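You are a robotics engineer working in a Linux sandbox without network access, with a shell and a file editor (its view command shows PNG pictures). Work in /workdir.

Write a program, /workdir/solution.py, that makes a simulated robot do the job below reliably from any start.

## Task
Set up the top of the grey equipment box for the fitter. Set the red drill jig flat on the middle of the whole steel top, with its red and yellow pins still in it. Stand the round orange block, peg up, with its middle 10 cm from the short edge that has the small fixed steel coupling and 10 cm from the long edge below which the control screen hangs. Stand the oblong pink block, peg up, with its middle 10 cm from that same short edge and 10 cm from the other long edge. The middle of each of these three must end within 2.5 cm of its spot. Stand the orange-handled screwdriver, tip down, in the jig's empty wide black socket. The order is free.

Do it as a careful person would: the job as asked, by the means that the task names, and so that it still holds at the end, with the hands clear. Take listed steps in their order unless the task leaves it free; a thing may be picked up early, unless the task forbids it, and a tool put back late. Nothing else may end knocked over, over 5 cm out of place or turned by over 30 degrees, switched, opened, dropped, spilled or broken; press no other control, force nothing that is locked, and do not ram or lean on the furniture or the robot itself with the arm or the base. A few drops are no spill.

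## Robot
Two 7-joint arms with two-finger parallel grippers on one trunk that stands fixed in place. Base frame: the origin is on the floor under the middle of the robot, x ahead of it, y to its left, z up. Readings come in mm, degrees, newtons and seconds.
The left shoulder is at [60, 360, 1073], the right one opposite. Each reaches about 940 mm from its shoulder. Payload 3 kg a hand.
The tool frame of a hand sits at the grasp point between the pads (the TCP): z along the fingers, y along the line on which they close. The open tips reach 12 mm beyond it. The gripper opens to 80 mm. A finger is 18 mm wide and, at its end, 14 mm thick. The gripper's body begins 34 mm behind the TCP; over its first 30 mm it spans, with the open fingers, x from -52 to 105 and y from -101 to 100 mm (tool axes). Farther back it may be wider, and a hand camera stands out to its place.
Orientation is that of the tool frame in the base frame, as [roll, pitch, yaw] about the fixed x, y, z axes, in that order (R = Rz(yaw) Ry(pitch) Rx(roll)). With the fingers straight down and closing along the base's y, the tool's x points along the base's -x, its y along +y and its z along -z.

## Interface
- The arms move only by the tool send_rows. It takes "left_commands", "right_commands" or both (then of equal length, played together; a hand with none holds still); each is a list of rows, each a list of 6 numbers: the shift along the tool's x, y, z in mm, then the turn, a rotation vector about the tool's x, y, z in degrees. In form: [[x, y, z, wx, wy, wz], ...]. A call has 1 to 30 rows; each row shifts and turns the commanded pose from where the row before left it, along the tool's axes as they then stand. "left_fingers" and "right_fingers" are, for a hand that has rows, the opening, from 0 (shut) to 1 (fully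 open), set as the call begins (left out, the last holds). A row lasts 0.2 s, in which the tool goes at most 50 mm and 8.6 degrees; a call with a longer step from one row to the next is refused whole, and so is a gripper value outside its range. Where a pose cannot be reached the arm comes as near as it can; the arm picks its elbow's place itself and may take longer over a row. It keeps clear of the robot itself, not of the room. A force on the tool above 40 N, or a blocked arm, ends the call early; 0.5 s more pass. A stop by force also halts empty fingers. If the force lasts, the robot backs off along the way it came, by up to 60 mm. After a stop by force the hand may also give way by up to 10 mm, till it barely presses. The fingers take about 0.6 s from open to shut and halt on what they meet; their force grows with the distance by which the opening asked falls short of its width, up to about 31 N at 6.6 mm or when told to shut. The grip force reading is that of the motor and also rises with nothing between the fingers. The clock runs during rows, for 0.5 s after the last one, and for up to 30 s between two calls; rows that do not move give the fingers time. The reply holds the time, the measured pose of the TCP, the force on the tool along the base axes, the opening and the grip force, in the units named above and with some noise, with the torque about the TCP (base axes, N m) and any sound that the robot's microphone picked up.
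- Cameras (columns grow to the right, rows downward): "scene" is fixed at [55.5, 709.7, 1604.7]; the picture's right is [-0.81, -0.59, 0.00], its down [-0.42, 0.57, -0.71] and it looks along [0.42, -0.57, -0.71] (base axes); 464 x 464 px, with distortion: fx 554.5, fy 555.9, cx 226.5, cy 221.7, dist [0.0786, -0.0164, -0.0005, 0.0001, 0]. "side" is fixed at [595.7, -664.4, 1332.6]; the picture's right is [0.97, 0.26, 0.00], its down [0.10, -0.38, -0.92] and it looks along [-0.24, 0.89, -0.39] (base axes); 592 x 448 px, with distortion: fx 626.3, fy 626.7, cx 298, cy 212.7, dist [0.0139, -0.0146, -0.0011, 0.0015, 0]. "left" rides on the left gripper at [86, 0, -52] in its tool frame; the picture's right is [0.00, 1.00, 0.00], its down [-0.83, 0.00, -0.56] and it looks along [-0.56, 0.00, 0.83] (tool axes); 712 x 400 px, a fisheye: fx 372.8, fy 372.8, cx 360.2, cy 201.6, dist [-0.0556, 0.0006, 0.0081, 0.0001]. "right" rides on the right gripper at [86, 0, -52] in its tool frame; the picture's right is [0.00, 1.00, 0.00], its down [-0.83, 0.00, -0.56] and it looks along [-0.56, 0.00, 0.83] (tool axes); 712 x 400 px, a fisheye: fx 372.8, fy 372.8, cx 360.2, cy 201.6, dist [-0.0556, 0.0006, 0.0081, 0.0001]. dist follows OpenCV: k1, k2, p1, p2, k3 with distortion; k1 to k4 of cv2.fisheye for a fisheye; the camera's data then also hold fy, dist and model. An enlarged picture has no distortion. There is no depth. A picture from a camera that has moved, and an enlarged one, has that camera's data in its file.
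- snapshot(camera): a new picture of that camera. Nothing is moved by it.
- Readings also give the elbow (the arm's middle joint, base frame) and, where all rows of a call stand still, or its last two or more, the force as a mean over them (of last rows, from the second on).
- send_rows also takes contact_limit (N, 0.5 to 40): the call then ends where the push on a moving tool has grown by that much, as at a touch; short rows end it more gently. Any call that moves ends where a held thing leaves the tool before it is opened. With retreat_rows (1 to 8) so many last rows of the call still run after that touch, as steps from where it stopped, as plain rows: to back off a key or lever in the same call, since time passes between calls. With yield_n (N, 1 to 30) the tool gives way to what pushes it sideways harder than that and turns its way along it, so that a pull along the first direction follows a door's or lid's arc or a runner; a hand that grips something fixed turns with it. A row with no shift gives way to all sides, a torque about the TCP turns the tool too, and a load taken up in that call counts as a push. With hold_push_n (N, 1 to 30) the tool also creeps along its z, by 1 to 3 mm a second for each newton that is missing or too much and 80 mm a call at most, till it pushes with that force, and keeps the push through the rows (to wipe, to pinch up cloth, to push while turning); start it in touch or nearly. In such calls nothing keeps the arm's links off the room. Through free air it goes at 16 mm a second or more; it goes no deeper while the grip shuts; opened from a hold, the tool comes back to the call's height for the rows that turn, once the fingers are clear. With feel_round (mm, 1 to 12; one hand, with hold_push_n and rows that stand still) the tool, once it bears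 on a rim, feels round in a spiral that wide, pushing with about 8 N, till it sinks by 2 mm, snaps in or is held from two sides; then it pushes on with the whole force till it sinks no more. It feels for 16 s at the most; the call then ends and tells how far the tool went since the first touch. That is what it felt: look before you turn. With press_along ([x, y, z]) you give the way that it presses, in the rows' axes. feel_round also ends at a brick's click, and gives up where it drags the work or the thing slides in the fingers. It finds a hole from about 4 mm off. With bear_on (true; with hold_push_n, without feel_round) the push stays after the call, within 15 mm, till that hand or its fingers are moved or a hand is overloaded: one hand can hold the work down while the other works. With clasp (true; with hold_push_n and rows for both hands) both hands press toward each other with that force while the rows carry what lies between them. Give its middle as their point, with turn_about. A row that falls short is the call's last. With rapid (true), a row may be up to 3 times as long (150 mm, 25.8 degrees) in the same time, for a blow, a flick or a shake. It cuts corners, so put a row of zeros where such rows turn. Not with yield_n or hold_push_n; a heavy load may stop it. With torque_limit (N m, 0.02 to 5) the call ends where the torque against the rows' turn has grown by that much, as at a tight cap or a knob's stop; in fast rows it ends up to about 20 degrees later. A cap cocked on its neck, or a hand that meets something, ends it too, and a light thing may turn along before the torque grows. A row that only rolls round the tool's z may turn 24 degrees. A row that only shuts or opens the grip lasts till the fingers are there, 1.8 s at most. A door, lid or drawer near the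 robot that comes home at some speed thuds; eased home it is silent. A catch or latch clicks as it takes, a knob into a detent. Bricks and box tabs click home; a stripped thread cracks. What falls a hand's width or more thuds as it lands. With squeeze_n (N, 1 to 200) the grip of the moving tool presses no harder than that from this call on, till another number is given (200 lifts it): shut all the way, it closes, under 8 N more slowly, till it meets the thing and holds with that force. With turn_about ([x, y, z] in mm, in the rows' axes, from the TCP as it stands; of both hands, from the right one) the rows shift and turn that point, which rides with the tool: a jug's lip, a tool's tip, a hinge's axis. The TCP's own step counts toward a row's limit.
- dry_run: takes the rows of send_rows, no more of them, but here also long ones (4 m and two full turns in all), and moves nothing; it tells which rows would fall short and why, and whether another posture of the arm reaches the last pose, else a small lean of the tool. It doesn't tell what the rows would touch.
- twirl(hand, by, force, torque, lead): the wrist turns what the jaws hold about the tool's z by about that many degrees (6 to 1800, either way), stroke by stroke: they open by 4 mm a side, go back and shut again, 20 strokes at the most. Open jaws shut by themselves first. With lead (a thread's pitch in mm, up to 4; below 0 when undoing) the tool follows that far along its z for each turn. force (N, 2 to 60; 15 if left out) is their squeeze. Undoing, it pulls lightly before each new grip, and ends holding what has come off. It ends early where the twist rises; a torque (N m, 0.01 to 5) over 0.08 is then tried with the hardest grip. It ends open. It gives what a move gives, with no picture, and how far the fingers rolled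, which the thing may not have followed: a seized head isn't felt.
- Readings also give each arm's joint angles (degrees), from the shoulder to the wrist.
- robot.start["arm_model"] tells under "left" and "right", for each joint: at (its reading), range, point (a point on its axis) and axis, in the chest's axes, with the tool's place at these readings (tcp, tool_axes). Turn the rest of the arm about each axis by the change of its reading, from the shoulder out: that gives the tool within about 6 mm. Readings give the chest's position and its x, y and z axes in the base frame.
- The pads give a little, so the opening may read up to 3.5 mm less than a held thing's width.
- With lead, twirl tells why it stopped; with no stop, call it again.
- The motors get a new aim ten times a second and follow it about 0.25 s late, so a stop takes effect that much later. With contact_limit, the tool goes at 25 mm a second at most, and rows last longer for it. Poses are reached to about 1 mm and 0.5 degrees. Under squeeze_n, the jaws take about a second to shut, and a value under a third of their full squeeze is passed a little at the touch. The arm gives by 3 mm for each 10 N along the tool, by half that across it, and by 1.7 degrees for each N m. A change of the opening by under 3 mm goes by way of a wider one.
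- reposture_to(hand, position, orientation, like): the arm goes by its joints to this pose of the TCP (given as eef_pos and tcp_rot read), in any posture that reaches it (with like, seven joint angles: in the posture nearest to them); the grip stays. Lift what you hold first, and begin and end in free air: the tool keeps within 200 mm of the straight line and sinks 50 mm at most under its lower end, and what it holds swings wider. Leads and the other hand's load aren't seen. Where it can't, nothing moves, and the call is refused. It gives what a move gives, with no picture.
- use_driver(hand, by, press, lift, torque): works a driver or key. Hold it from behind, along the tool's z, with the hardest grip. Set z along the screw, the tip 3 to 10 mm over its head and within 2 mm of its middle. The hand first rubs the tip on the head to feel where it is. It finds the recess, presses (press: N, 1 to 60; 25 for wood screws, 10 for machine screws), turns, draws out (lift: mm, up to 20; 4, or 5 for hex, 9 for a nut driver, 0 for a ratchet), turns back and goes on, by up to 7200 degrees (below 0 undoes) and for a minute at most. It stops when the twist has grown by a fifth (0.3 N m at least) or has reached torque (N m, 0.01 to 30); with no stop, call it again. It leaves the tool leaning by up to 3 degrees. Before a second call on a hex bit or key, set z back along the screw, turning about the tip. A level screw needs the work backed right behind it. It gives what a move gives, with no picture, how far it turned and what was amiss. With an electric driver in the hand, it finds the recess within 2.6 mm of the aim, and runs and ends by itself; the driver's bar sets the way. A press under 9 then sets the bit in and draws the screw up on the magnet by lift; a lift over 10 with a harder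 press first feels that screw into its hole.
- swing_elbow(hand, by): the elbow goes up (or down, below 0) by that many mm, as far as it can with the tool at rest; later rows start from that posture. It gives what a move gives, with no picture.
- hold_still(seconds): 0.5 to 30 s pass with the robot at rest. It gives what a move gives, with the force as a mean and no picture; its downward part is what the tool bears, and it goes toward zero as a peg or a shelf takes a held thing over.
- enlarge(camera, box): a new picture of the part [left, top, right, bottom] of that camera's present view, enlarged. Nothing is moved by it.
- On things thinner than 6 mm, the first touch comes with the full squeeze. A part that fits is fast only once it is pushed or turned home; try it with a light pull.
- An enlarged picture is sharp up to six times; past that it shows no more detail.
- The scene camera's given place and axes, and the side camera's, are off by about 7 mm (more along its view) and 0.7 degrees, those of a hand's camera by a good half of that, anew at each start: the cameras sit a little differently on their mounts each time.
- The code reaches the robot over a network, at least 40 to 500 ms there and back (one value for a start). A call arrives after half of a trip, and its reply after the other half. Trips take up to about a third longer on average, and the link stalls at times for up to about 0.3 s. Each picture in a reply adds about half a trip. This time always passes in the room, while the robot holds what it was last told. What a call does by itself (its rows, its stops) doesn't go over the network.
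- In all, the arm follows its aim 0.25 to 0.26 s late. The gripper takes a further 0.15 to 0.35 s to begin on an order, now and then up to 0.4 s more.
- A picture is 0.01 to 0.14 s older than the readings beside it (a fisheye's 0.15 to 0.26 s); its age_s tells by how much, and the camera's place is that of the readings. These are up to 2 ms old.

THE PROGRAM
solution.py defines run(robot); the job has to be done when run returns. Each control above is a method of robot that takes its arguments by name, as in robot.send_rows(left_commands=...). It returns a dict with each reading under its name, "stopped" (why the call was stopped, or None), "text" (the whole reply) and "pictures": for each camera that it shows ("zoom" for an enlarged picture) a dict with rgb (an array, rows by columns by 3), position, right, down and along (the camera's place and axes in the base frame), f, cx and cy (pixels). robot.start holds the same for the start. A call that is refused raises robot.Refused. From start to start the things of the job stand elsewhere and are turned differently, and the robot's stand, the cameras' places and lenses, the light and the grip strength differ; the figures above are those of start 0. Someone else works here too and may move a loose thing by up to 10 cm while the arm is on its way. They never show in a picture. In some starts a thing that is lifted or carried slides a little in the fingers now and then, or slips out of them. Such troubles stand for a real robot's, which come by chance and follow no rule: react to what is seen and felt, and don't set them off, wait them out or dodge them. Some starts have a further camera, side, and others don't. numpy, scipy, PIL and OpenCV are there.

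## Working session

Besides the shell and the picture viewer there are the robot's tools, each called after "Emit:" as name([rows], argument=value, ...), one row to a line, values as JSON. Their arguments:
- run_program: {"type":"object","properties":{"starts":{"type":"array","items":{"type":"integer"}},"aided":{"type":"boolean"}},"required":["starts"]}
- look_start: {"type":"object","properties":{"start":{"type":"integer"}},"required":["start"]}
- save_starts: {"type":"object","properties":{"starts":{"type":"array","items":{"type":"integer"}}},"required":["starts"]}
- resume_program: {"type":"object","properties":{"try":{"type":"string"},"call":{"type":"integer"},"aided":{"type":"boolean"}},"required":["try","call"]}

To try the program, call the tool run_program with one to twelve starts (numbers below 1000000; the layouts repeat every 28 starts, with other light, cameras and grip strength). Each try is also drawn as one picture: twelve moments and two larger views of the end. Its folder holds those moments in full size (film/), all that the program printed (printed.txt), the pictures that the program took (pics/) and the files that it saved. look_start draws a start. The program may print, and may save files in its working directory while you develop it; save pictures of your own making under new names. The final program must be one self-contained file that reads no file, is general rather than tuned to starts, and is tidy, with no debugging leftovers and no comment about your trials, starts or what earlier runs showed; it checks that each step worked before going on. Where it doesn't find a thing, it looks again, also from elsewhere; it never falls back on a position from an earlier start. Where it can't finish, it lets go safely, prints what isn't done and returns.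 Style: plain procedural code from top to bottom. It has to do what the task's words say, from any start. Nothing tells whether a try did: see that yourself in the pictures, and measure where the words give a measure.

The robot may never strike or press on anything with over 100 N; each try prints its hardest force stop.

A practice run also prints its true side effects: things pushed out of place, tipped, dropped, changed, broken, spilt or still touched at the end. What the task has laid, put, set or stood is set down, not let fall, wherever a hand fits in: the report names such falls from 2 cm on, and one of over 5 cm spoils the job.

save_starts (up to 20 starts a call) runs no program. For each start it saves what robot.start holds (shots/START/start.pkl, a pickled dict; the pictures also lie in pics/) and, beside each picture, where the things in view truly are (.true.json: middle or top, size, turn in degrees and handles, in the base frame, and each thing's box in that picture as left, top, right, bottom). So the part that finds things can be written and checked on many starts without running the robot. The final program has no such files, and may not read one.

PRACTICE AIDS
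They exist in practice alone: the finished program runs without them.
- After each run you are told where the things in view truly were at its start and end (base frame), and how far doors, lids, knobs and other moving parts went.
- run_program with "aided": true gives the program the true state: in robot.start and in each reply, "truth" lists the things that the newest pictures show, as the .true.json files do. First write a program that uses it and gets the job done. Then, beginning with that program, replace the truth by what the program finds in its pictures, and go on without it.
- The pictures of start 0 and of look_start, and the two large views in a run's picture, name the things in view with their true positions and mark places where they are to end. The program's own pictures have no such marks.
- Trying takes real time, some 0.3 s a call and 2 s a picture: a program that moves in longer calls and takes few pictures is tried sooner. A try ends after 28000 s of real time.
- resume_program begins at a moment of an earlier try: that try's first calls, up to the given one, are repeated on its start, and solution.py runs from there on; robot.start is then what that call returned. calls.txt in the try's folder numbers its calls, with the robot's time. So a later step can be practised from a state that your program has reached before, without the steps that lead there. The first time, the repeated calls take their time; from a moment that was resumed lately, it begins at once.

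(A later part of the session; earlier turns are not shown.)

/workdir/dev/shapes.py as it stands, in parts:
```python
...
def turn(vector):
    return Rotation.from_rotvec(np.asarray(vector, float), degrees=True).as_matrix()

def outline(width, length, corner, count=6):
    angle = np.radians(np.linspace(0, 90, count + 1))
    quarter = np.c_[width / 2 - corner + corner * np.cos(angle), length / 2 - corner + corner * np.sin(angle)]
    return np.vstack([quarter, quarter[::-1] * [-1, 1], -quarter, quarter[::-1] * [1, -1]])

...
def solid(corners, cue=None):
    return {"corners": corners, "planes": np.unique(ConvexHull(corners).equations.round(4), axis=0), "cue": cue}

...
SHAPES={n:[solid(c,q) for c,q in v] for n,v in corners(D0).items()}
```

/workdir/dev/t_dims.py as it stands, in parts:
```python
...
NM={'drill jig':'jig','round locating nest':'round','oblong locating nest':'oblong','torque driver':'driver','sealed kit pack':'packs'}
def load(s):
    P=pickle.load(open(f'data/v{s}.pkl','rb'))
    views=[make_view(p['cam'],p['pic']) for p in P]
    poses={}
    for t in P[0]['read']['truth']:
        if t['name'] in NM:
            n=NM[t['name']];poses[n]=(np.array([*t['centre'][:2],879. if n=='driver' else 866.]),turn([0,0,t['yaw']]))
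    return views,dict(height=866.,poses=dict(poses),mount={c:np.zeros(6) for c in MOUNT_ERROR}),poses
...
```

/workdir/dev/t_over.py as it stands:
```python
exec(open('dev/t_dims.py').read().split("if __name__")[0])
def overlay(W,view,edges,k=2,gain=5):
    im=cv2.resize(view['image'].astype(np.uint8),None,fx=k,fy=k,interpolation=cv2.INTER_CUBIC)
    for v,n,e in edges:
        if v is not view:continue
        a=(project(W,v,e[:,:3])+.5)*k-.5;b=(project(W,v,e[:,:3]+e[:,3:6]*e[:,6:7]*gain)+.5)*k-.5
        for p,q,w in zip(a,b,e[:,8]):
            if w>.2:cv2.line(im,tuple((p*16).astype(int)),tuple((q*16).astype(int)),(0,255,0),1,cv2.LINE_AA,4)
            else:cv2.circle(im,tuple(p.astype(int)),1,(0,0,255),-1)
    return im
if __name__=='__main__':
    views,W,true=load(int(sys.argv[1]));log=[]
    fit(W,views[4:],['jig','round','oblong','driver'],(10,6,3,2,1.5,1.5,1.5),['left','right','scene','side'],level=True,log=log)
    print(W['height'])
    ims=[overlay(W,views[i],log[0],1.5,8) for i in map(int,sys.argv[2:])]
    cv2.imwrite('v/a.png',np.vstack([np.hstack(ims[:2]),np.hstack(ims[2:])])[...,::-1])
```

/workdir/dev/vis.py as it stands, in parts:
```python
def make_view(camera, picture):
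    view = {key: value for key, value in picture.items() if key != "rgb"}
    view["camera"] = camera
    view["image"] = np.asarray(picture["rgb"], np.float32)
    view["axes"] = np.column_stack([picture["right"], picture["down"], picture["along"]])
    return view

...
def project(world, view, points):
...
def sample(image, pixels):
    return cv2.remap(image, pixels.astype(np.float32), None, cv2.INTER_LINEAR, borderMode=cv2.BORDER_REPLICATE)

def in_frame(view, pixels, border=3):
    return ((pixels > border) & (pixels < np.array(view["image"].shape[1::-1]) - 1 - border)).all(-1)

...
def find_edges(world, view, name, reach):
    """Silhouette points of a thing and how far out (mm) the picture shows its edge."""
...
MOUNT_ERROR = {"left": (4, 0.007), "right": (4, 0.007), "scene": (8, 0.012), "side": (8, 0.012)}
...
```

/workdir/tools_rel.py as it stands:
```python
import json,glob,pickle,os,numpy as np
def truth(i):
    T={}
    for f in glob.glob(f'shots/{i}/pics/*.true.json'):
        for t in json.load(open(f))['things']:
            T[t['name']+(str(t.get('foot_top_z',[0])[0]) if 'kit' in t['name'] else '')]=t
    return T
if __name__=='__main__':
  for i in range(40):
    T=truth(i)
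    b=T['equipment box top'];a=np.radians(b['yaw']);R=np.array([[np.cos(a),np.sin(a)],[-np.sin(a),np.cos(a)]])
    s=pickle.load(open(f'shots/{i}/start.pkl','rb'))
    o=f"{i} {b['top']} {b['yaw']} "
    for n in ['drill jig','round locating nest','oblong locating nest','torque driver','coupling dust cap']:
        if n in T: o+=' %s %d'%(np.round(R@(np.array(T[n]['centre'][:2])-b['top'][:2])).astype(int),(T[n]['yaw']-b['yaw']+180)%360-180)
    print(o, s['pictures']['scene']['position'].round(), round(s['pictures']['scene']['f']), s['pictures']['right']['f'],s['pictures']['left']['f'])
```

View /workdir/v/a.png

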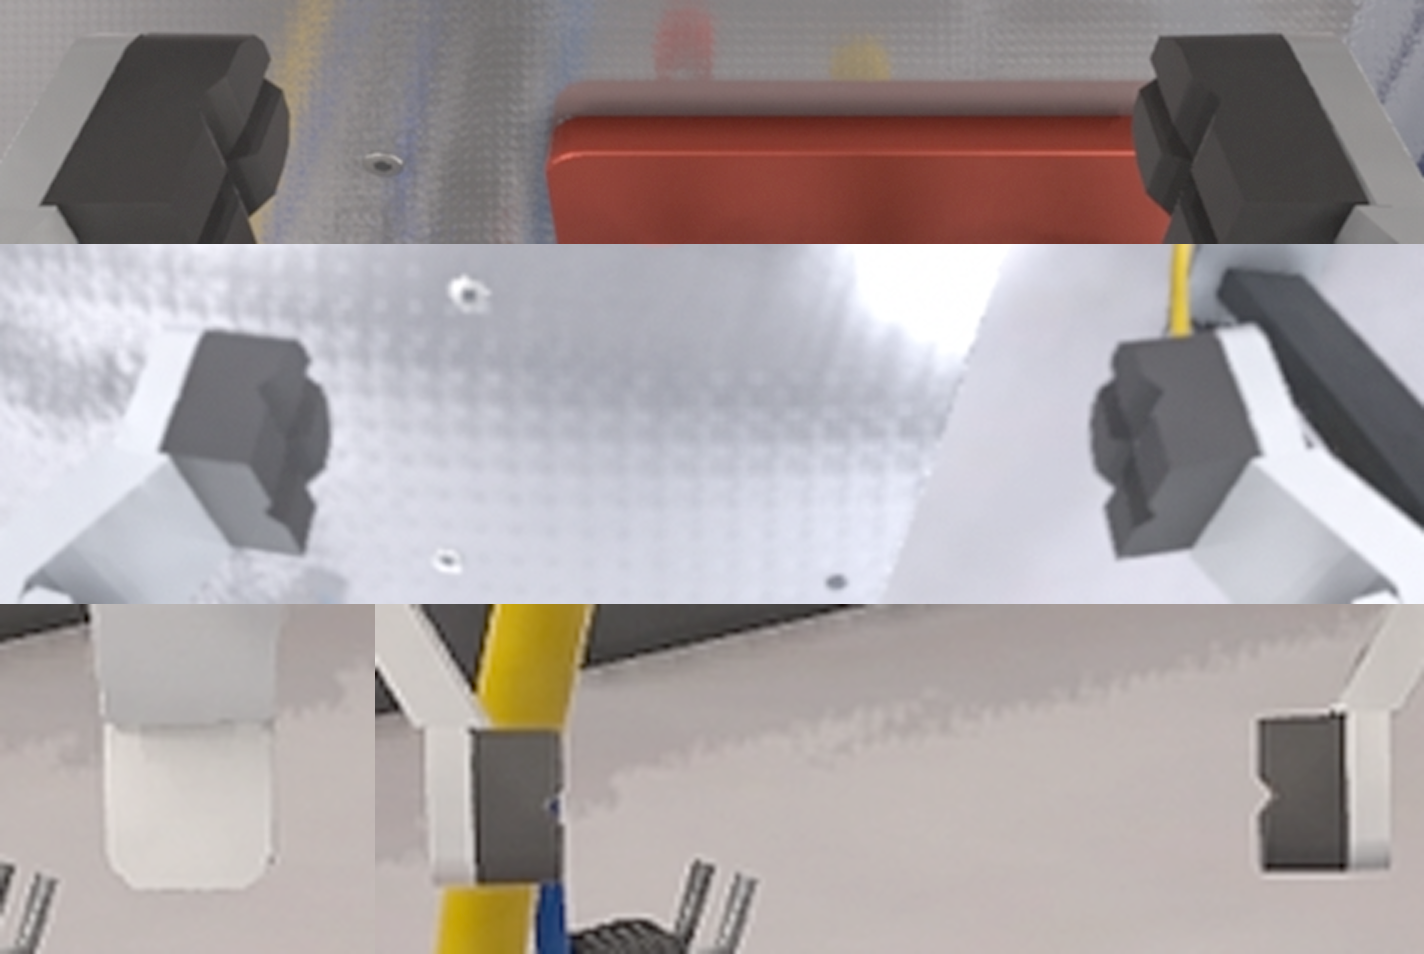

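```bash
cd /workdir; python3 -c "
import pickle,numpy as np
from scipy.spatial.transform import Rotation as Rot
np.set_printoptions(precision=2,suppress=True)
P=pickle.load(open('runs/004_start5/ex1.pkl','rb'))
for n,p,ps in P:
    if ps is None: continue
    A=np.c_[p['right'],p['down'],p['along']]
    print(n,(p['position']-ps[0])@ps[1],Rot.from_matrix(ps[1].T@A).as_euler('xyz',degrees=True))
L=[]
for i in range(40):
    s=pickle.load(open(f'shots/{i}/start.pkl','rb'))
    for h in('left','right'):
        p=s['pictures'][h];R=Rot.from_euler('xyz',s[h+'_tcp_rot'],degrees=True).as_matrix();A=np.c_[p['right'],p['down'],p['along']]
        L.append(np.r_[(p['position']-s[h+'_eef_pos'])@R,Rot.from_matrix(R.T@A).as_euler('xyz',degrees=True),p['cx'],p['cy'],p['dist'][0]*100])
L=np.array(L);print(L.mean(0),L.std(0))
"
```

```text
left [ 86.11  -1.19 -52.55] [-34.25   0.07  90.01]
zoom [ 85.81  -1.19 -52.15] [-34.21   0.1   90.  ]
left [ 85.79  -1.2  -51.95] [-34.25   0.04  90.07]
zoom [ 85.99  -1.2  -50.85] [-34.2    0.03  90.06]
left [ 86.2   -1.27 -52.5 ] [-34.28  -0.06  90.08]
zoom [ 86.5   -1.87 -52.51] [-34.23  -0.12  90.16]
left [ 86.02  -1.15 -52.8 ] [-34.17   0.02  90.07]
zoom [ 86.02  -1.25 -53.2 ] [-34.14   0.02  90.1 ]
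left [ 85.96  -1.46 -52.03] [-34.25   0.04  89.99]
zoom [ 85.9   -1.36 -51.67] [-34.27   0.05  89.95]
left [ 86.16  -1.31 -52.36] [-34.22   0.11  90.01]
[ 86.39  -0.01 -52.1  -34.23  -0.01  89.99 360.2  201.6   -5.56] [0.71 0.72 0.39 0.06 0.05 0.05 0.   0.   0.  ]
```

```bash
cd /workdir; python3 dev/t_dims.py | tail -17 | sed 's/np.float64//g; s/array//g' | cut -c1-420
```

```text
{'jig': ([ 0.57, -0.6 ]), 'round': ([ 0.08, -0.56]), 'oblong': ([-0.68,  0.39]), 'driver': ([ 0.36, -0.91])} {'jig': (0.99), 'round': (0.96), 'oblong': (0.98), 'driver': (0.84)} 0.6
    [ 1.01  1.54 -4.61 -0.38  0.39 -0.06] [ 0.52 -1.25  4.99 -0.57  0.72  0.16]
{'jig': ([ 1.23, -0.07]), 'round': ([-0.21,  0.31]), 'oblong': ([1.46, 0.  ]), 'driver': ([ 0.72, -0.34])} {'jig': (0.98), 'round': (0.99), 'oblong': (1.0), 'driver': (0.94)} 0.5
    [-0.04 -1.42  5.12  0.13 -0.2  -0.25] [-5.91 -0.61  2.08 -0.49  0.   -0.46]
{'jig': ([1.58, 0.68]), 'round': ([-0.48, -0.27]), 'oblong': ([1.07, 0.97]), 'driver': ([ 1.52, -0.78])} {'jig': (0.97), 'round': (0.98), 'oblong': (0.98), 'driver': (0.92)} 0.9
    [ 1.19 -1.   -0.82  0.02  0.18 -0.26] [-2.47  0.09 -0.79 -0.11  0.27 -0.05]
{'jig': ([-0.92, -0.42]), 'round': ([-0.71, -2.53]), 'oblong': ([-1.69, -0.79]), 'driver': ([ 0.45, -1.17])} {'jig': (0.9), 'round': (0.96), 'oblong': (0.87), 'driver': (0.88)} 0.6
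    [-3.46  2.1   7.77 -0.33 -0.16 -0.22] [ 6.22  0.12 -7.54  0.07  0.11 -0.46]
{'jig': ([ 0.39, -0.29]), 'round': ([-0.59, -1.57]), 'oblong': ([ 0.56, -0.19]), 'driver': ([ 0.18, -0.63])} {'jig': (0.98), 'round': (0.76), 'oblong': (0.83), 'driver': (0.79)} 0.5
    [-0.41 -2.36  4.08  0.03  0.51  0.35] [ 2.26  0.17 -2.67 -0.4  -0.04 -0.24]
{'jig': ([-0.69, -0.39]), 'round': ([-0.95, -1.17]), 'oblong': ([-0.02, -0.61]), 'driver': ([ 0.21, -0.92])} {'jig': (0.92), 'round': (0.98), 'oblong': (0.86), 'driver': (0.86)} 0.8
    [ 0.06 -2.62  3.16 -0.07  0.26  0.32] [ 0.09  1.62 -8.9   0.32 -0.13  0.02]
{'jig': ([0.  , 0.53]), 'round': ([-0.71,  0.36]), 'oblong': ([0.49, 1.  ]), 'driver': ([0.32, 0.29])} {'jig': (0.94), 'round': (0.85), 'oblong': (0.92), 'driver': (0.87)} 0.5
    [-1.18 -2.26  4.04  0.49 -0.03 -0.17] [-0.06  2.34 -0.37 -0.18 -0.03  0.14]
{'jig': ([0.08, 0.66]), 'round': ([-0.17,  0.59]), 'oblong': ([0.39, 0.37]), 'driver': ([0.35, 0.68])} {'jig': (0.92), 'round': (0.98), 'oblong': (0.88), 'driver': (0.9)} 0.4
    [-5.48 -1.63  0.06  0.64 -0.23  0.15] [ 0.75  1.22 -0.49 -0.07  0.24 -0.66]
{'jw': 148.92, 'jl': 199.52, 'jr': 12.46, 'jh': 12.45, 'jb': 1.5, 'sd': 36.73, 'sh': 42.77, 'sy': 64.95, 'bd': 26.57, 'bh': 38.69, 'by': 64.91, 'rd': 76.33, 'rh': 60.36, 'rb': 2.0, 'ow': 70.04, 'ol': 114.18, 'oh': 60.36, 'orr': 11.7, 'ob': 2.0, 'hd': 29.77, 'h0': -74.42, 'h1': 23.97, 'cd': 20.93, 'c0': -84.34, 'kd': 18.0, 'k1': 50.0, 'td': 6.76, 't1': 84.67}
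```

```bash
cd /workdir; sed -i 's/^D0=.*/D0=dict(jw=149,jl=199.5,jr=12.4,jh=12.3,jb=1.5,sd=36.7,sh=42.5,sy=65,bd=26.6,bh=38.5,by=65,rd=76.3,rh=60.2,rb=2,ow=70,ol=114.2,oh=60.2,orr=12,ob=2,hd=29.8,h0=-74.4,h1=24.0,cd=21,c0=-84.4,kd=18,k1=50,td=6.8,t1=84.6)/' dev/shapes.py
cat > dev/t_pad.py <<'E'
exec(open('dev/t_over.py').read().split("if __name__")[0])
def pad(P,side):
    hw,zf,zb,r,th,y0=P
    a=np.radians(np.linspace(0,90,5));q=np.c_[hw-r+r*np.cos(a),zf-r+r*np.sin(a)]
    ring=np.vstack([q,q*[-1,1],[[hw,zb],[-hw,zb]]])
    return np.vstack([np.c_[ring[:,0],np.full(len(ring),side*y),ring[:,1]] for y in(y0,y0+th)])
names=['jig','round','oblong','driver'];data=[]
for s in (0,1,6,11,17,21,23,31):
    views,W,true=load(s)
    fit(W,views[4:],names,(10,6,3,2,1.5,1.5),['left','right','scene','side'])
    st=pickle.load(open(f'shots/{s}/start.pkl','rb'))
    for h in('left','right'):
        p=st['pictures'][h];A=np.c_[p['right'],p['down'],p['along']];R=Rotation.from_euler('xyz',st[h+'_tcp_rot'],degrees=True).as_matrix()
        rel=(A.T@(st[h+'_eef_pos']-p['position']),A.T@R)
        data.append((s,h,W,[v for v in views if v['camera']==h],rel))
P=np.array([8.8,9.5,-8.5,4,9.5,40.]);shift={}
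for it,reach in enumerate((5,3,2,1,1,1,1)):
    rows=[];er=[];ww=[]
    for k,(s,h,W,vs,rel) in enumerate(data):
        sh=shift.setdefault(k,np.zeros(3))
        for v in vs:
            SHAPES['pads']=[solid(pad(P,sd),-np.ones(3)/3) for sd in(1,-1)]
            R=v['axes']@rel[1];W2=dict(W,poses={'pads':(v['position']+v['axes']@rel[0]+R@sh,R)})
            e=find_edges(W2,v,'pads',8 if it==0 else reach);row=np.zeros((len(e),6+3*len(data)))
            for j in range(6):
                for pi,sd in enumerate((1,-1)):
                    m=e[:,9]==pi;d=(pad(P+.1*np.eye(6)[j],sd)-pad(P,sd))*10
                    row[m,j]=(((d[e[m,10].astype(int)]*(1-e[m,12:13])+d[e[m,11].astype(int)]*e[m,12:13])@R.T)*e[m,3:6]).sum(1)
            row[:,6+3*k:9+3*k]=e[:,3:6]@R
            rows.append(row);er.append(e[:,6]);ww.append(e[:,8])
            if k==4 and v is vs[2]:keep=(W2,v,[(v,'pads',e)])
    A=np.vstack(rows);er=np.concatenate(er);ww=np.concatenate(ww);st=np.zeros(A.shape[1])
    K=np.r_[[1]*5,1e4,[5]*(3*len(data))];x0=np.r_[np.zeros(6),np.concatenate([shift[k] for k in shift])]
    for so in(1,.5,.25,.12,.12):
        w=ww*10/(1+((er-A@st)/max(.25,so*reach))**2)**2
        st=np.linalg.solve(A.T@(A*w[:,None])+np.diag(K),A.T@(w*er)-K*x0)
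    P+=st[:6]
    for k in shift:shift[k]=shift[k]+st[6+3*k:9+3*k]
    print(P,np.median(np.abs(er)))
S=np.array(list(shift.values()));print(S.T,S.mean(0),S.std(0))
im=overlay(*keep,4,3);cv2.imwrite('v/a.png',np.hstack([im[1150:,550:1100],im[1150:,1800:2350]])[...,::-1])
E
python3 dev/t_pad.py
```

```text
Traceback (most recent call last):
  File "/workdir/dev/t_pad.py", line 1, in <module>
    exec(open('dev/t_over.py').read().split("if __name__")[0])
    ~~~~^^^^^^^^^^^^^^^^^^^^^^^^^^^^^^^^^^^^^^^^^^^^^^^^^^^^^^
  File "<string>", line 1
    exec(open('dev/t_dims.py').read().split("
                                            ^
SyntaxError: unterminated string literal (detected at line 1)
```

View /workdir/v/a.png

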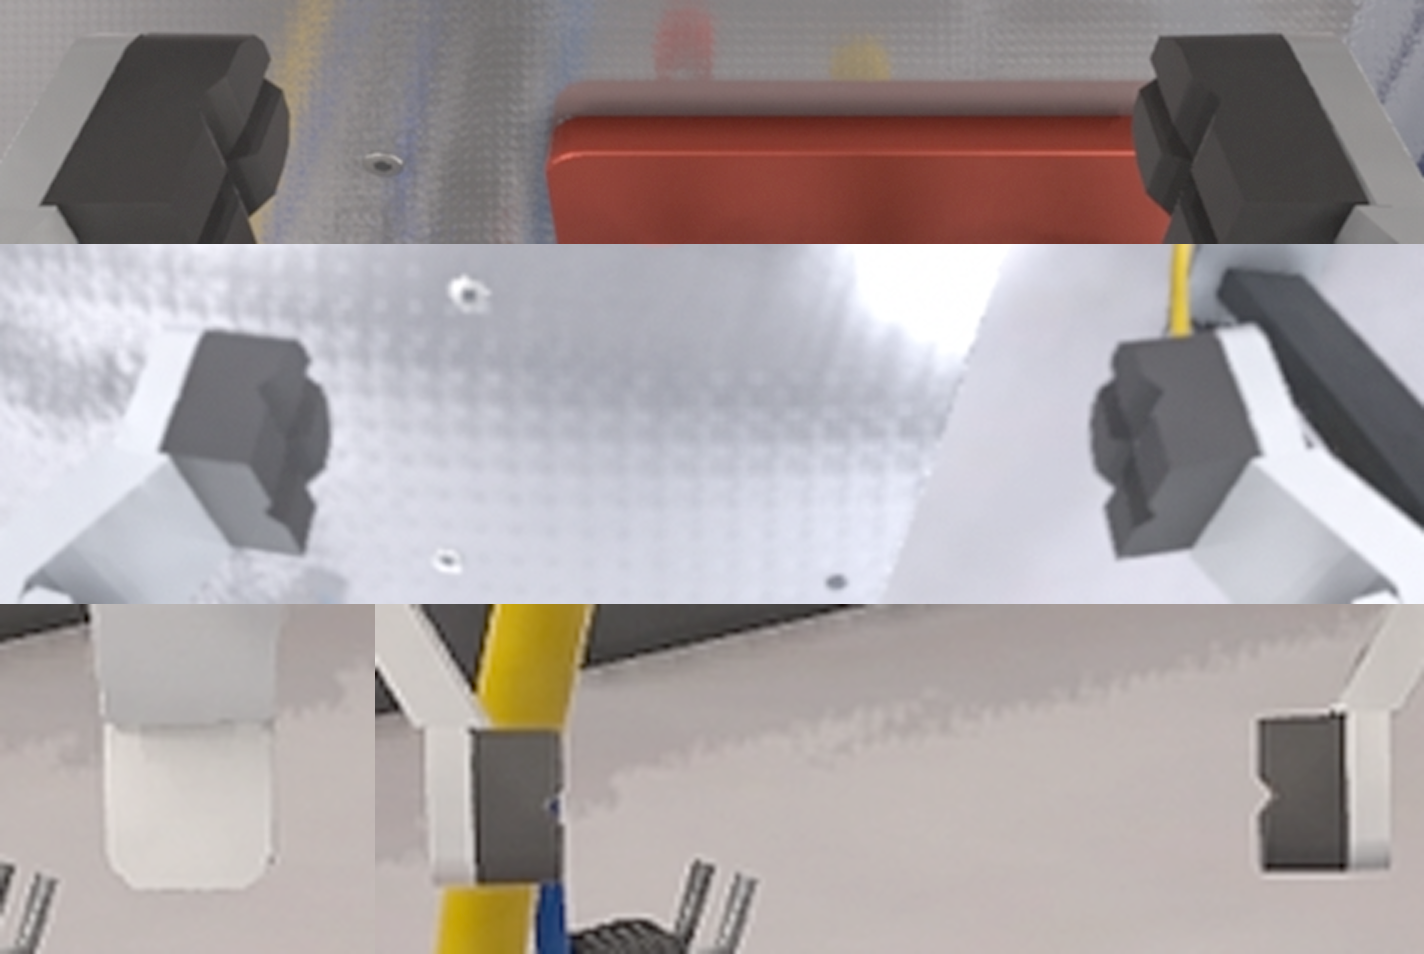

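```bash
cd /workdir; sed -i '1s/.*/exec(open("dev\/t_over.py").read().rsplit("\\nif __name__",1)[0])/' dev/t_pad.py; python3 dev/t_pad.py
```

```text
[ 9.39 11.52 -5.56  5.97  8.47 40.01] 1.6533860637105384
[ 9.42 11.76 -5.35  5.79  8.62 40.01] 0.11302178446447077
[ 9.43 11.83 -5.33  5.91  8.62 40.01] 0.09540241543186015
[ 9.43 11.87 -5.32  5.96  8.63 40.02] 0.09268084116901049
[ 9.43 11.87 -5.31  5.96  8.63 40.02] 0.0911998124119393
[ 9.43 11.88 -5.31  5.96  8.63 40.02] 0.09142663825353764
[ 9.44 11.88 -5.31  5.96  8.63 40.03] 0.09148932910022897
[[-0.49  1.53 -1.25  0.88 -1.32 -1.06  2.11 -1.8   1.42  0.29  1.92  0.07  0.25 -0.09 -0.52  1.11]
 [-0.13 -1.1   0.19 -1.71  1.51 -3.02  0.47  2.37 -0.2   0.77  0.02  1.4   1.05 -0.    1.06  0.63]
 [ 0.07  0.03 -0.42  0.33 -0.25  1.04  0.38 -0.53  0.26  0.05 -0.15 -0.9  -0.15  0.19  0.04 -0.  ]] [0.19 0.21 0.  ] [1.18 1.27 0.42]
```

```bash
cd /workdir; cat > dev/t_col.py <<'E'
exec(open('dev/t_dims.py').read().rsplit("\nif __name__",1)[0])
import sys;sys.path.insert(0,'.')
from tools_rel import truth
def loadstart(s):
    st=pickle.load(open(f'shots/{s}/start.pkl','rb'));poses={}
    for t in truth(s).values():
        if t['name'] in NM:
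            n=NM[t['name']];poses[n]=(np.array([*t['centre'][:2],879. if n=='driver' else 866.]),turn([0,0,t['yaw']]))
    return [make_view(c,p) for c,p in st['pictures'].items()],dict(height=866.,poses=dict(poses),mount={c:np.zeros(6) for c in MOUNT_ERROR}),poses
if __name__=='__main__':
  pts={'jig':[[x,y,12] for x in(-50,-40,40) for y in(-70,-30,0,30,70)],'round':[[x,y,60] for x in(-15,0,15) for y in(-15,0,15)],'oblong':[[x,y,60] for x in(-25,0,20) for y in(-15,0,15)],'driver':[[0,y,5] for y in range(-60,15,10)],'packs':[[x,y,53] for x in(-90,-70,70,90) for y in(-35,0,35)]}
  out={n:[] for n in list(pts)+['table']}
  for s in range(40):
    views,W,true=loadstart(s)
    for v in views:
        im=v['image'];px=im[::4,::4].reshape(-1,3);m=px.mean(1);g=px[(m>60)&(m<220)&(np.ptp(px,axis=1)<.3*m)];wb=np.median(g/g.mean(1,keepdims=True),0)
        for n in out:
            p,R=true['jig' if n=='table' else n];X=np.array(pts.get(n,[[-140,y,0] for y in range(-250,50,20)]),float)@R.T+p
            uv=project(W,v,X)
            if in_frame(v,uv,10).all():
                c=np.median(sample(im,uv[None])[0],0)/wb
                out[n].append([(c[0]-c[2])/(c[0]+15),(c[1]-c[2])/max(c[0]-c[2],1),c.mean(),*wb])
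  for n,o in out.items():
    o=np.array(o);print(n,len(o));print(np.percentile(o,[1,5,25,50,75,95,99],axis=0).T[:3 if n!='table' else 6])
E
python3 dev/t_col.py
```

```text
jig 154
[[  0.47   0.49   0.58   0.61   0.63   0.66   0.67]
 [  0.06   0.08   0.1    0.11   0.12   0.15   0.2 ]
 [ 55.91  65.3   87.29 104.62 123.65 151.27 164.34]]
round 103
[[  0.26   0.38   0.44   0.47   0.49   0.52   0.53]
 [  0.26   0.31   0.34   0.35   0.37   0.4    0.41]
 [104.34 112.01 132.18 141.91 159.37 179.51 190.36]]
oblong 140
[[  0.22   0.27   0.33   0.37   0.39   0.41   0.41]
 [  0.24   0.25   0.27   0.28   0.3    0.36   0.4 ]
 [134.39 148.2  169.09 181.09 194.07 210.15 215.27]]
driver 120
[[  0.03   0.3    0.52   0.6    0.66   0.71   0.73]
 [  0.27   0.28   0.32   0.34   0.35   0.37   0.59]
 [ 76.44  83.11 101.78 123.53 145.29 175.89 198.55]]
packs 109
[[ -0.11  -0.11  -0.09  -0.08  -0.06  -0.01   0.03]
 [-14.4  -13.48 -10.44  -8.52  -5.95   1.77   5.41]
 [174.76 183.67 206.07 218.88 232.5  248.13 251.71]]
table 143
[[ -0.45  -0.07  -0.01  -0.     0.     0.04   0.07]
 [-23.06  -3.89  -0.85   0.11   0.95   1.71   2.04]
 [103.34 119.36 140.74 164.   195.57 254.48 255.09]
 [  0.94   0.95   0.98   1.     1.02   1.06   1.08]
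 [  0.97   0.97   0.98   0.98   0.99   1.     1.  ]
 [  0.94   0.95   0.99   1.02   1.04   1.07   1.09]]
```

```bash
cd /workdir; cat > dev/find.py <<'E'
COLOURS = {"jig": (0.58, 0.18, 0.11, 0.10), "round": (0.47, 0.13, 0.35, 0.10),
           "oblong": (0.35, 0.13, 0.28, 0.10), "driver": (0.62, 0.22, 0.34, 0.10)}
FACES = {"jig": (149, 199, 12, 12), "oblong": (114, 70, 12, 60), "round": (76, 76, 38, 60),
         "driver": (98, 26, 2, 18), "packs": (229, 114, 12, 53)}
FACES["driver"]=(26,98,2,18)
TOP = (450, 688, 40)
CELL = 4.0

def likeness(view, name):
    if name not in view:
        image = view["image"]
        level = image.mean(2)
        grey = image[(level > 60) & (level < 220) & (np.ptp(image, axis=2) < 0.3 * level)]
        red, green, blue = np.moveaxis(cv2.blur(image, (2, 2)) / np.median(grey / grey.mean(1, keepdims=True), 0), 2, 0)
        warmth, hue = (red - blue) / (red + 15), (green - blue) / np.maximum(red - blue, 1)
        for thing, (usual_warmth, warmth_spread, usual_hue, hue_spread) in COLOURS.items():
            view[thing] = np.exp(-0.5 * ((warmth - usual_warmth) / warmth_spread) ** 2 - 0.5 * ((hue - usual_hue) / hue_spread) ** 2) * (warmth > 0.12)
        view["packs"] = np.clip(-warmth / 0.06, 0, 1) * np.clip((level - 140) / 30, 0, 1)
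        for thing in FACES: view[thing]=view[thing].astype(np.float32)
    return view[name]

def ground_grid(middle, half, z, cell=CELL):
    line = np.arange(-half, half + 1, cell)
    return np.stack(np.broadcast_arrays(middle[0] + line[:, None], middle[1] + line[None, :], z), -1)

def stamp(points, half):
    mask = np.zeros((2 * half + 1, 2 * half + 1), np.uint8)
    cv2.fillConvexPoly(mask, ((points[:, ::-1] / CELL + half) * 16).astype(np.int32), 255, cv2.LINE_AA, 4)
    return mask.astype(np.float32) / 255

def search_thing(world, views, name, middle, half):
    width, length, corner, z = FACES[name]
    grid = ground_grid(middle, half, world["height"] + z)
    total, seen = np.zeros(grid.shape[:2], np.float32), np.zeros(grid.shape[:2], np.float32)
    for view in views:
        pixels = project(world, view, grid)
        inside = in_frame(view, pixels)
        total += sample(likeness(view, name), pixels) * inside
        seen += inside
    evidence = total / (seen + 0.3)
    for other, (place, rot) in world["poses"].items():
        if other != name and other in FACES and other != "driver" and name != "jig" and not (name=="driver" and other=="jig"):
            local = np.abs((grid - place) @ rot)
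            evidence[(local[..., 0] < FACES[other][0] / 2) & (local[..., 1] < FACES[other][1] / 2)] = 0
    best, size = (-1, None), int(np.hypot(width, length) / 2 / CELL) + 6
    for yaw in range(0, 1 if name == "round" else 180, 5):
        rot = turn([0, 0, yaw])
        face = stamp(outline(width, length, corner) @ rot[:2, :2].T, size)
        ring = stamp(outline(width + 30, length + 30, corner + 15) @ rot[:2, :2].T, size) - face
        score = cv2.filter2D(evidence, -1, face / face.sum() - 0.7 * ring / ring.sum(), borderType=cv2.BORDER_CONSTANT)
        at = np.unravel_index(score.argmax(), score.shape)
        if score[at] > best[0]:
            best = (score[at], (np.r_[grid[at][:2], world["height"]], rot))
    return best

def edge_field(world, views, grid, blur):
    total, seen = np.zeros(grid.shape[:2], np.complex64), np.zeros(grid.shape[:2], np.float32)
    for view in views:
        pixels = project(world, view, grid)
        grey = np.log(cv2.GaussianBlur(sample(cv2.GaussianBlur(view["image"].mean(2), (0, 0), 0.7), pixels), (0, 0), blur) + 30)
        slope = cv2.Sobel(grey, -1, 0, 1) + 1j * cv2.Sobel(grey, -1, 1, 0)
        inside = cv2.erode(in_frame(view, pixels).astype(np.uint8), np.ones((5, 5)))
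        total += inside * slope ** 2 / (np.abs(slope) ** 2 + 0.2 ** 2)
        seen += inside
    return total / (seen + 1)

def rim_points():
    ring = outline(*TOP)
    ring = np.vstack([ring, ring[:1]]) @ [1, 1j]
    run = np.r_[0, np.cumsum(np.abs(np.diff(ring)))]
    points = np.interp(np.linspace(0, run[-1], 560, endpoint=False), run, ring)
    along = np.roll(points, -1) - np.roll(points, 1)
    return points, -(along / np.abs(along)) ** 2

def search_top(world, views):
    places = np.array([world["poses"][name][0] for name in world["poses"] if name in FACES])
    middle = places.mean(0)
    grid = ground_grid(middle, 720, world["height"])
    field = edge_field(world, views, grid, 0.8)
    rim, across = rim_points()
    best, size = (-1,), int(np.abs(rim).max() / CELL) + 2
    for yaw in np.radians(np.arange(0, 180, 2)):
        spin = np.exp(1j * yaw)
        kernel = np.zeros((2 * size + 1, 2 * size + 1), np.complex64)
        kernel[np.round((rim * spin).real / CELL).astype(int) + size, np.round((rim * spin).imag / CELL).astype(int) + size] = across * spin ** 2
        kernel /= np.count_nonzero(kernel)
        score = sum(cv2.filter2D(part(field).copy(), -1, part(kernel).copy(), borderType=cv2.BORDER_CONSTANT) for part in (np.real, np.imag))
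        for place in places:
            local = ((place - grid)[..., :2] @ [1, 1j]) / spin
            score[(np.abs(local.real) > TOP[0] / 2) | (np.abs(local.imag) > TOP[1] / 2)] = -1
        at = np.unravel_index(score.argmax(), score.shape)
        if score[at] > best[0]:
            best = (score[at], grid[at][:2] @ [1, 1j], yaw)
    _, centre, yaw = best
    grid = ground_grid([centre.real, centre.imag], 450, world["height"], 1.5)
    field = edge_field(world, views, grid, 1.0)
    shifts = (np.arange(-8, 8.1)[:, None] + 1j * np.arange(-8, 8.1)).ravel()
    best = (-1,)
    for spin in np.exp(1j * (yaw + np.radians(np.arange(-2, 2.1, 0.2)))):
        cells = (shifts[:, None] + rim * spin + 450 + 450j) / 1.5
        match = (field[np.round(cells.real).astype(int), np.round(cells.imag).astype(int)] * np.conj(across * spin ** 2)).real
        at = match.mean(1).argmax()
        if match[at].mean() > best[0]:
            best = (match[at].mean(), centre + shifts[at], np.angle(spin, deg=True), match[at])
    _, centre, yaw, match = best
    sides = [match[side].mean() for side in (rim.real > TOP[0] / 2 - 1, rim.real < 1 - TOP[0] / 2, rim.imag > TOP[1] / 2 - 1, rim.imag < 1 - TOP[1] / 2)]
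    return (np.array([centre.real, centre.imag, world["height"]]), turn([0, 0, yaw])), sides
E
cat > dev/t_find.py <<'E'
exec(open('dev/t_col.py').read().rsplit("\nif __name__",1)[0]);exec(open('dev/find.py').read())
def yaw(R):return np.degrees(np.arctan2(R[1,0],R[0,0]))
def go(s,views,W,true,cal=False):
    W['poses']={};o=f'{s} ';t0=time.time()
    for n in FACES:
        mid=[600,100] if n=='jig' else W['poses']['jig'][0]
        sc,(p,R)=search_thing(W,views,n,mid,700 if n=='jig' else 600)
        W['poses'][n]=(p,R);t=true[n][0]+(true[n][1]@[0,-25,0] if n=='driver' else 0)
        o+=f"{n} {sc:.2f} {np.linalg.norm((p-t)[:2]):.0f} {(yaw(R)-yaw(true[n][1])+90)%180-90:.0f} | "
    if cal:
        W['poses']=dict(true);fit(W,views,['jig','round','oblong','driver'],(10,6,3,2,1.5),['left','right','scene','side'],level=True)
    t1=time.time();(p,R),sides=search_top(W,views)
    t=true['jig'][0]+true['jig'][1]@[-110,-50,0]
    print(o,'top',(p-t)[:2].round(),round((yaw(R)+90)%180-90,1),np.array(sides),round(t1-t0,1),round(time.time()-t1,1))
if __name__=='__main__':
  for s in (0,1,6,11,17,21,23,31):
    views,W,true=load(s);go(s,views[4:],W,true,True)
  for s in range(0,40):
    views,W,true=loadstart(s);go(s,[v for v in views if v['camera']!='side'],W,true)
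E
python3 dev/t_find.py
```

```text
0 jig 0.67 2 0 | oblong 0.62 2 -1 | round 0.58 9 0 | driver 0.45 7 0 | packs 0.49 6 5 |  top [-4. -2.] 0.0 [0.37 0.2  0.39 0.1 ] 7.4 10.0
1 jig 0.64 4 0 | oblong 0.50 7 4 | round 0.57 5 0 | driver 0.63 2 0 | packs 0.42 1 0 |  top [1. 3.] 0.2 [0.15 0.51 0.18 0.38] 7.6 9.2
6 jig 0.63 1 0 | oblong 0.47 4 -1 | round 0.59 5 0 | driver 0.55 4 0 | packs 0.24 50 -10 |  top [3. 1.] 0.0 [0.13 0.5  0.14 0.31] 6.2 9.2
11 jig 0.62 4 0 | oblong 0.50 3 -1 | round 0.56 9 0 | driver 0.52 4 5 | packs 0.47 3 0 |  top [3. 2.] 0.2 [0.16 0.54 0.08 0.47] 7.3 9.8
17 jig 0.67 4 0 | oblong 0.48 8 -1 | round 0.50 7 0 | driver 0.55 2 0 | packs 0.29 66 5 |  top [-4.  3.] 0.0 [0.31 0.2  0.17 0.33] 7.0 9.9
21 jig 0.65 2 0 | oblong 0.52 6 -1 | round 0.59 11 0 | driver 0.56 6 0 | packs 0.60 8 0 |  top [3. 2.] 0.0 [0.09 0.61 0.13 0.51] 7.0 10.6
23 jig 0.56 2 0 | oblong 0.55 1 -1 | round 0.46 2 0 | driver 0.50 2 0 | packs 0.15 53 0 |  top [-2.  4.] 0.0 [0.24 0.18 0.2  0.36] 7.2 10.7
31 jig 0.63 3 0 | oblong 0.56 4 -1 | round 0.56 12 0 | driver 0.56 6 0 | packs 0.63 3 0 |  top [3. 3.] 0.2 [0.1  0.64 0.19 0.4 ] 6.9 10.1
0 jig 0.60 5 0 | oblong 0.54 10 -1 | round 0.59 9 0 | driver 0.67 10 0 | packs 0.50 7 0 |  top [-11.  -9.] -0.4 [0.37 0.17 0.44 0.07] 4.4 9.5
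1 jig 0.58 4 0 | oblong 0.54 2 4 | round 0.51 14 0 | driver 0.61 6 0 | packs 0.36 8 5 |  top [-11.   0.] 0.0 [0.24 0.31 0.   0.31] 4.7 8.6
2 jig 0.60 6 0 | oblong 0.56 7 4 | round 0.49 12 0 | driver 0.59 10 -5 | packs 0.61 3 0 |  top [-6.  2.] 0.0 [0.25 0.39 0.09 0.5 ] 4.5 8.8
3 jig 0.55 6 0 | oblong 0.59 3 -1 | round 0.54 18 0 | driver 0.59 21 5 | packs 0.54 24 5 |  top [ -3. -11.] 0.4 [0.24 0.19 0.35 0.26] 4.0 8.7
4 jig 0.56 4 0 | oblong 0.54 1 -1 | round 0.39 8 0 | driver 0.29 4 5 | packs 0.61 1 0 |  top [-3.  3.] 0.0 [0.22 0.25 0.06 0.29] 4.3 8.1
5 jig 0.59 4 0 | oblong 0.54 13 -1 | round 0.59 18 0 | driver 0.64 21 0 | packs 0.59 11 0 |  top [ -2. -25.] -0.4 [0.31 0.18 0.22 0.14] 4.0 8.7
6 jig 0.52 4 0 | oblong 0.41 4 4 | round 0.39 29 0 | driver 0.44 0 0 | packs 0.16 47 -15 |  top [4. 5.] 0.0 [-0.02  0.35  0.19  0.25] 4.1 8.4
7 jig 0.61 1 0 | oblong 0.62 2 -1 | round 0.56 21 0 | driver 0.51 9 0 | packs 0.45 10 0 |  top [11.  9.] -0.6 [0.08 0.41 0.1  0.3 ] 4.5 8.1
8 jig 0.58 2 0 | oblong 0.54 2 -1 | round 0.54 2 0 | driver 0.50 3 0 | packs 0.55 4 5 |  top [ 2. -2.] 0.4 [0.1  0.45 0.34 0.1 ] 4.7 8.1
9 jig 0.59 6 0 | oblong 0.58 5 -1 | round 0.57 2 0 | driver 0.63 8 0 | packs 0.59 1 5 |  top [-7.  1.] 0.0 [ 0.4   0.22 -0.05  0.38] 3.9 7.8
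10 jig 0.55 2 0 | oblong 0.47 3 -1 | round 0.56 4 0 | driver 0.57 11 0 | packs 0.60 3 0 |  top [-18.  -7.] 0.6 [0.19 0.22 0.37 0.29] 4.0 8.3
11 jig 0.56 8 0 | oblong 0.61 8 -1 | round 0.55 12 0 | driver 0.55 12 0 | packs 0.25 24 5 |  top [-14.   2.] 0.4 [0.26 0.37 0.1  0.38] 4.6 8.9
12 jig 0.63 2 0 | oblong 0.61 1 -1 | round 0.61 4 0 | driver 0.61 4 0 | packs 0.63 5 0 |  top [4. 8.] 0.8 [0.14 0.2  0.02 0.22] 4.1 7.9
13 jig 0.55 8 0 | oblong 0.58 3 -1 | round 0.61 7 0 | driver 0.62 1 0 | packs 0.48 6 0 |  top [ -2. -12.] -0.2 [0.19 0.45 0.28 0.18] 4.7 8.6
14 jig 0.64 5 0 | oblong 0.66 4 -1 | round 0.48 6 0 | driver 0.60 11 0 | packs 0.36 4 0 |  top [-9.  2.] 0.0 [0.32 0.42 0.01 0.36] 4.3 10.0
15 jig 0.56 8 0 | oblong 0.55 13 -1 | round 0.59 12 0 | driver 0.58 5 0 | packs 0.61 15 0 |  top [ -8. -26.] 0.0 [0.31 0.24 0.14 0.21] 5.0 8.6
16 jig 0.63 7 0 | oblong 0.59 10 -1 | round 0.53 2 0 | driver 0.65 8 0 | packs 0.55 9 0 |  top [-11.  -8.] -0.2 [0.39 0.15 0.21 0.1 ] 3.9 8.9Traceback (most recent call last):
  File "/workdir/dev/t_find.py", line 19, in <module>
    views,W,true=loadstart(s);go(s,[v for v in views if v['camera']!='side'],W,true)
                              ~~^^^^^^^^^^^^^^^^^^^^^^^^^^^^^^^^^^^^^^^^^^^^^^^^^^^^
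  File "/workdir/dev/t_find.py", line 12, in go
    t1=time.time();(p,R),sides=search_top(W,views)
                               ~~~~~~~~~~^^^^^^^^^
  File "<string>", line 94, in search_top
ValueError: not enough values to unpack (expected 3, got 1)
```

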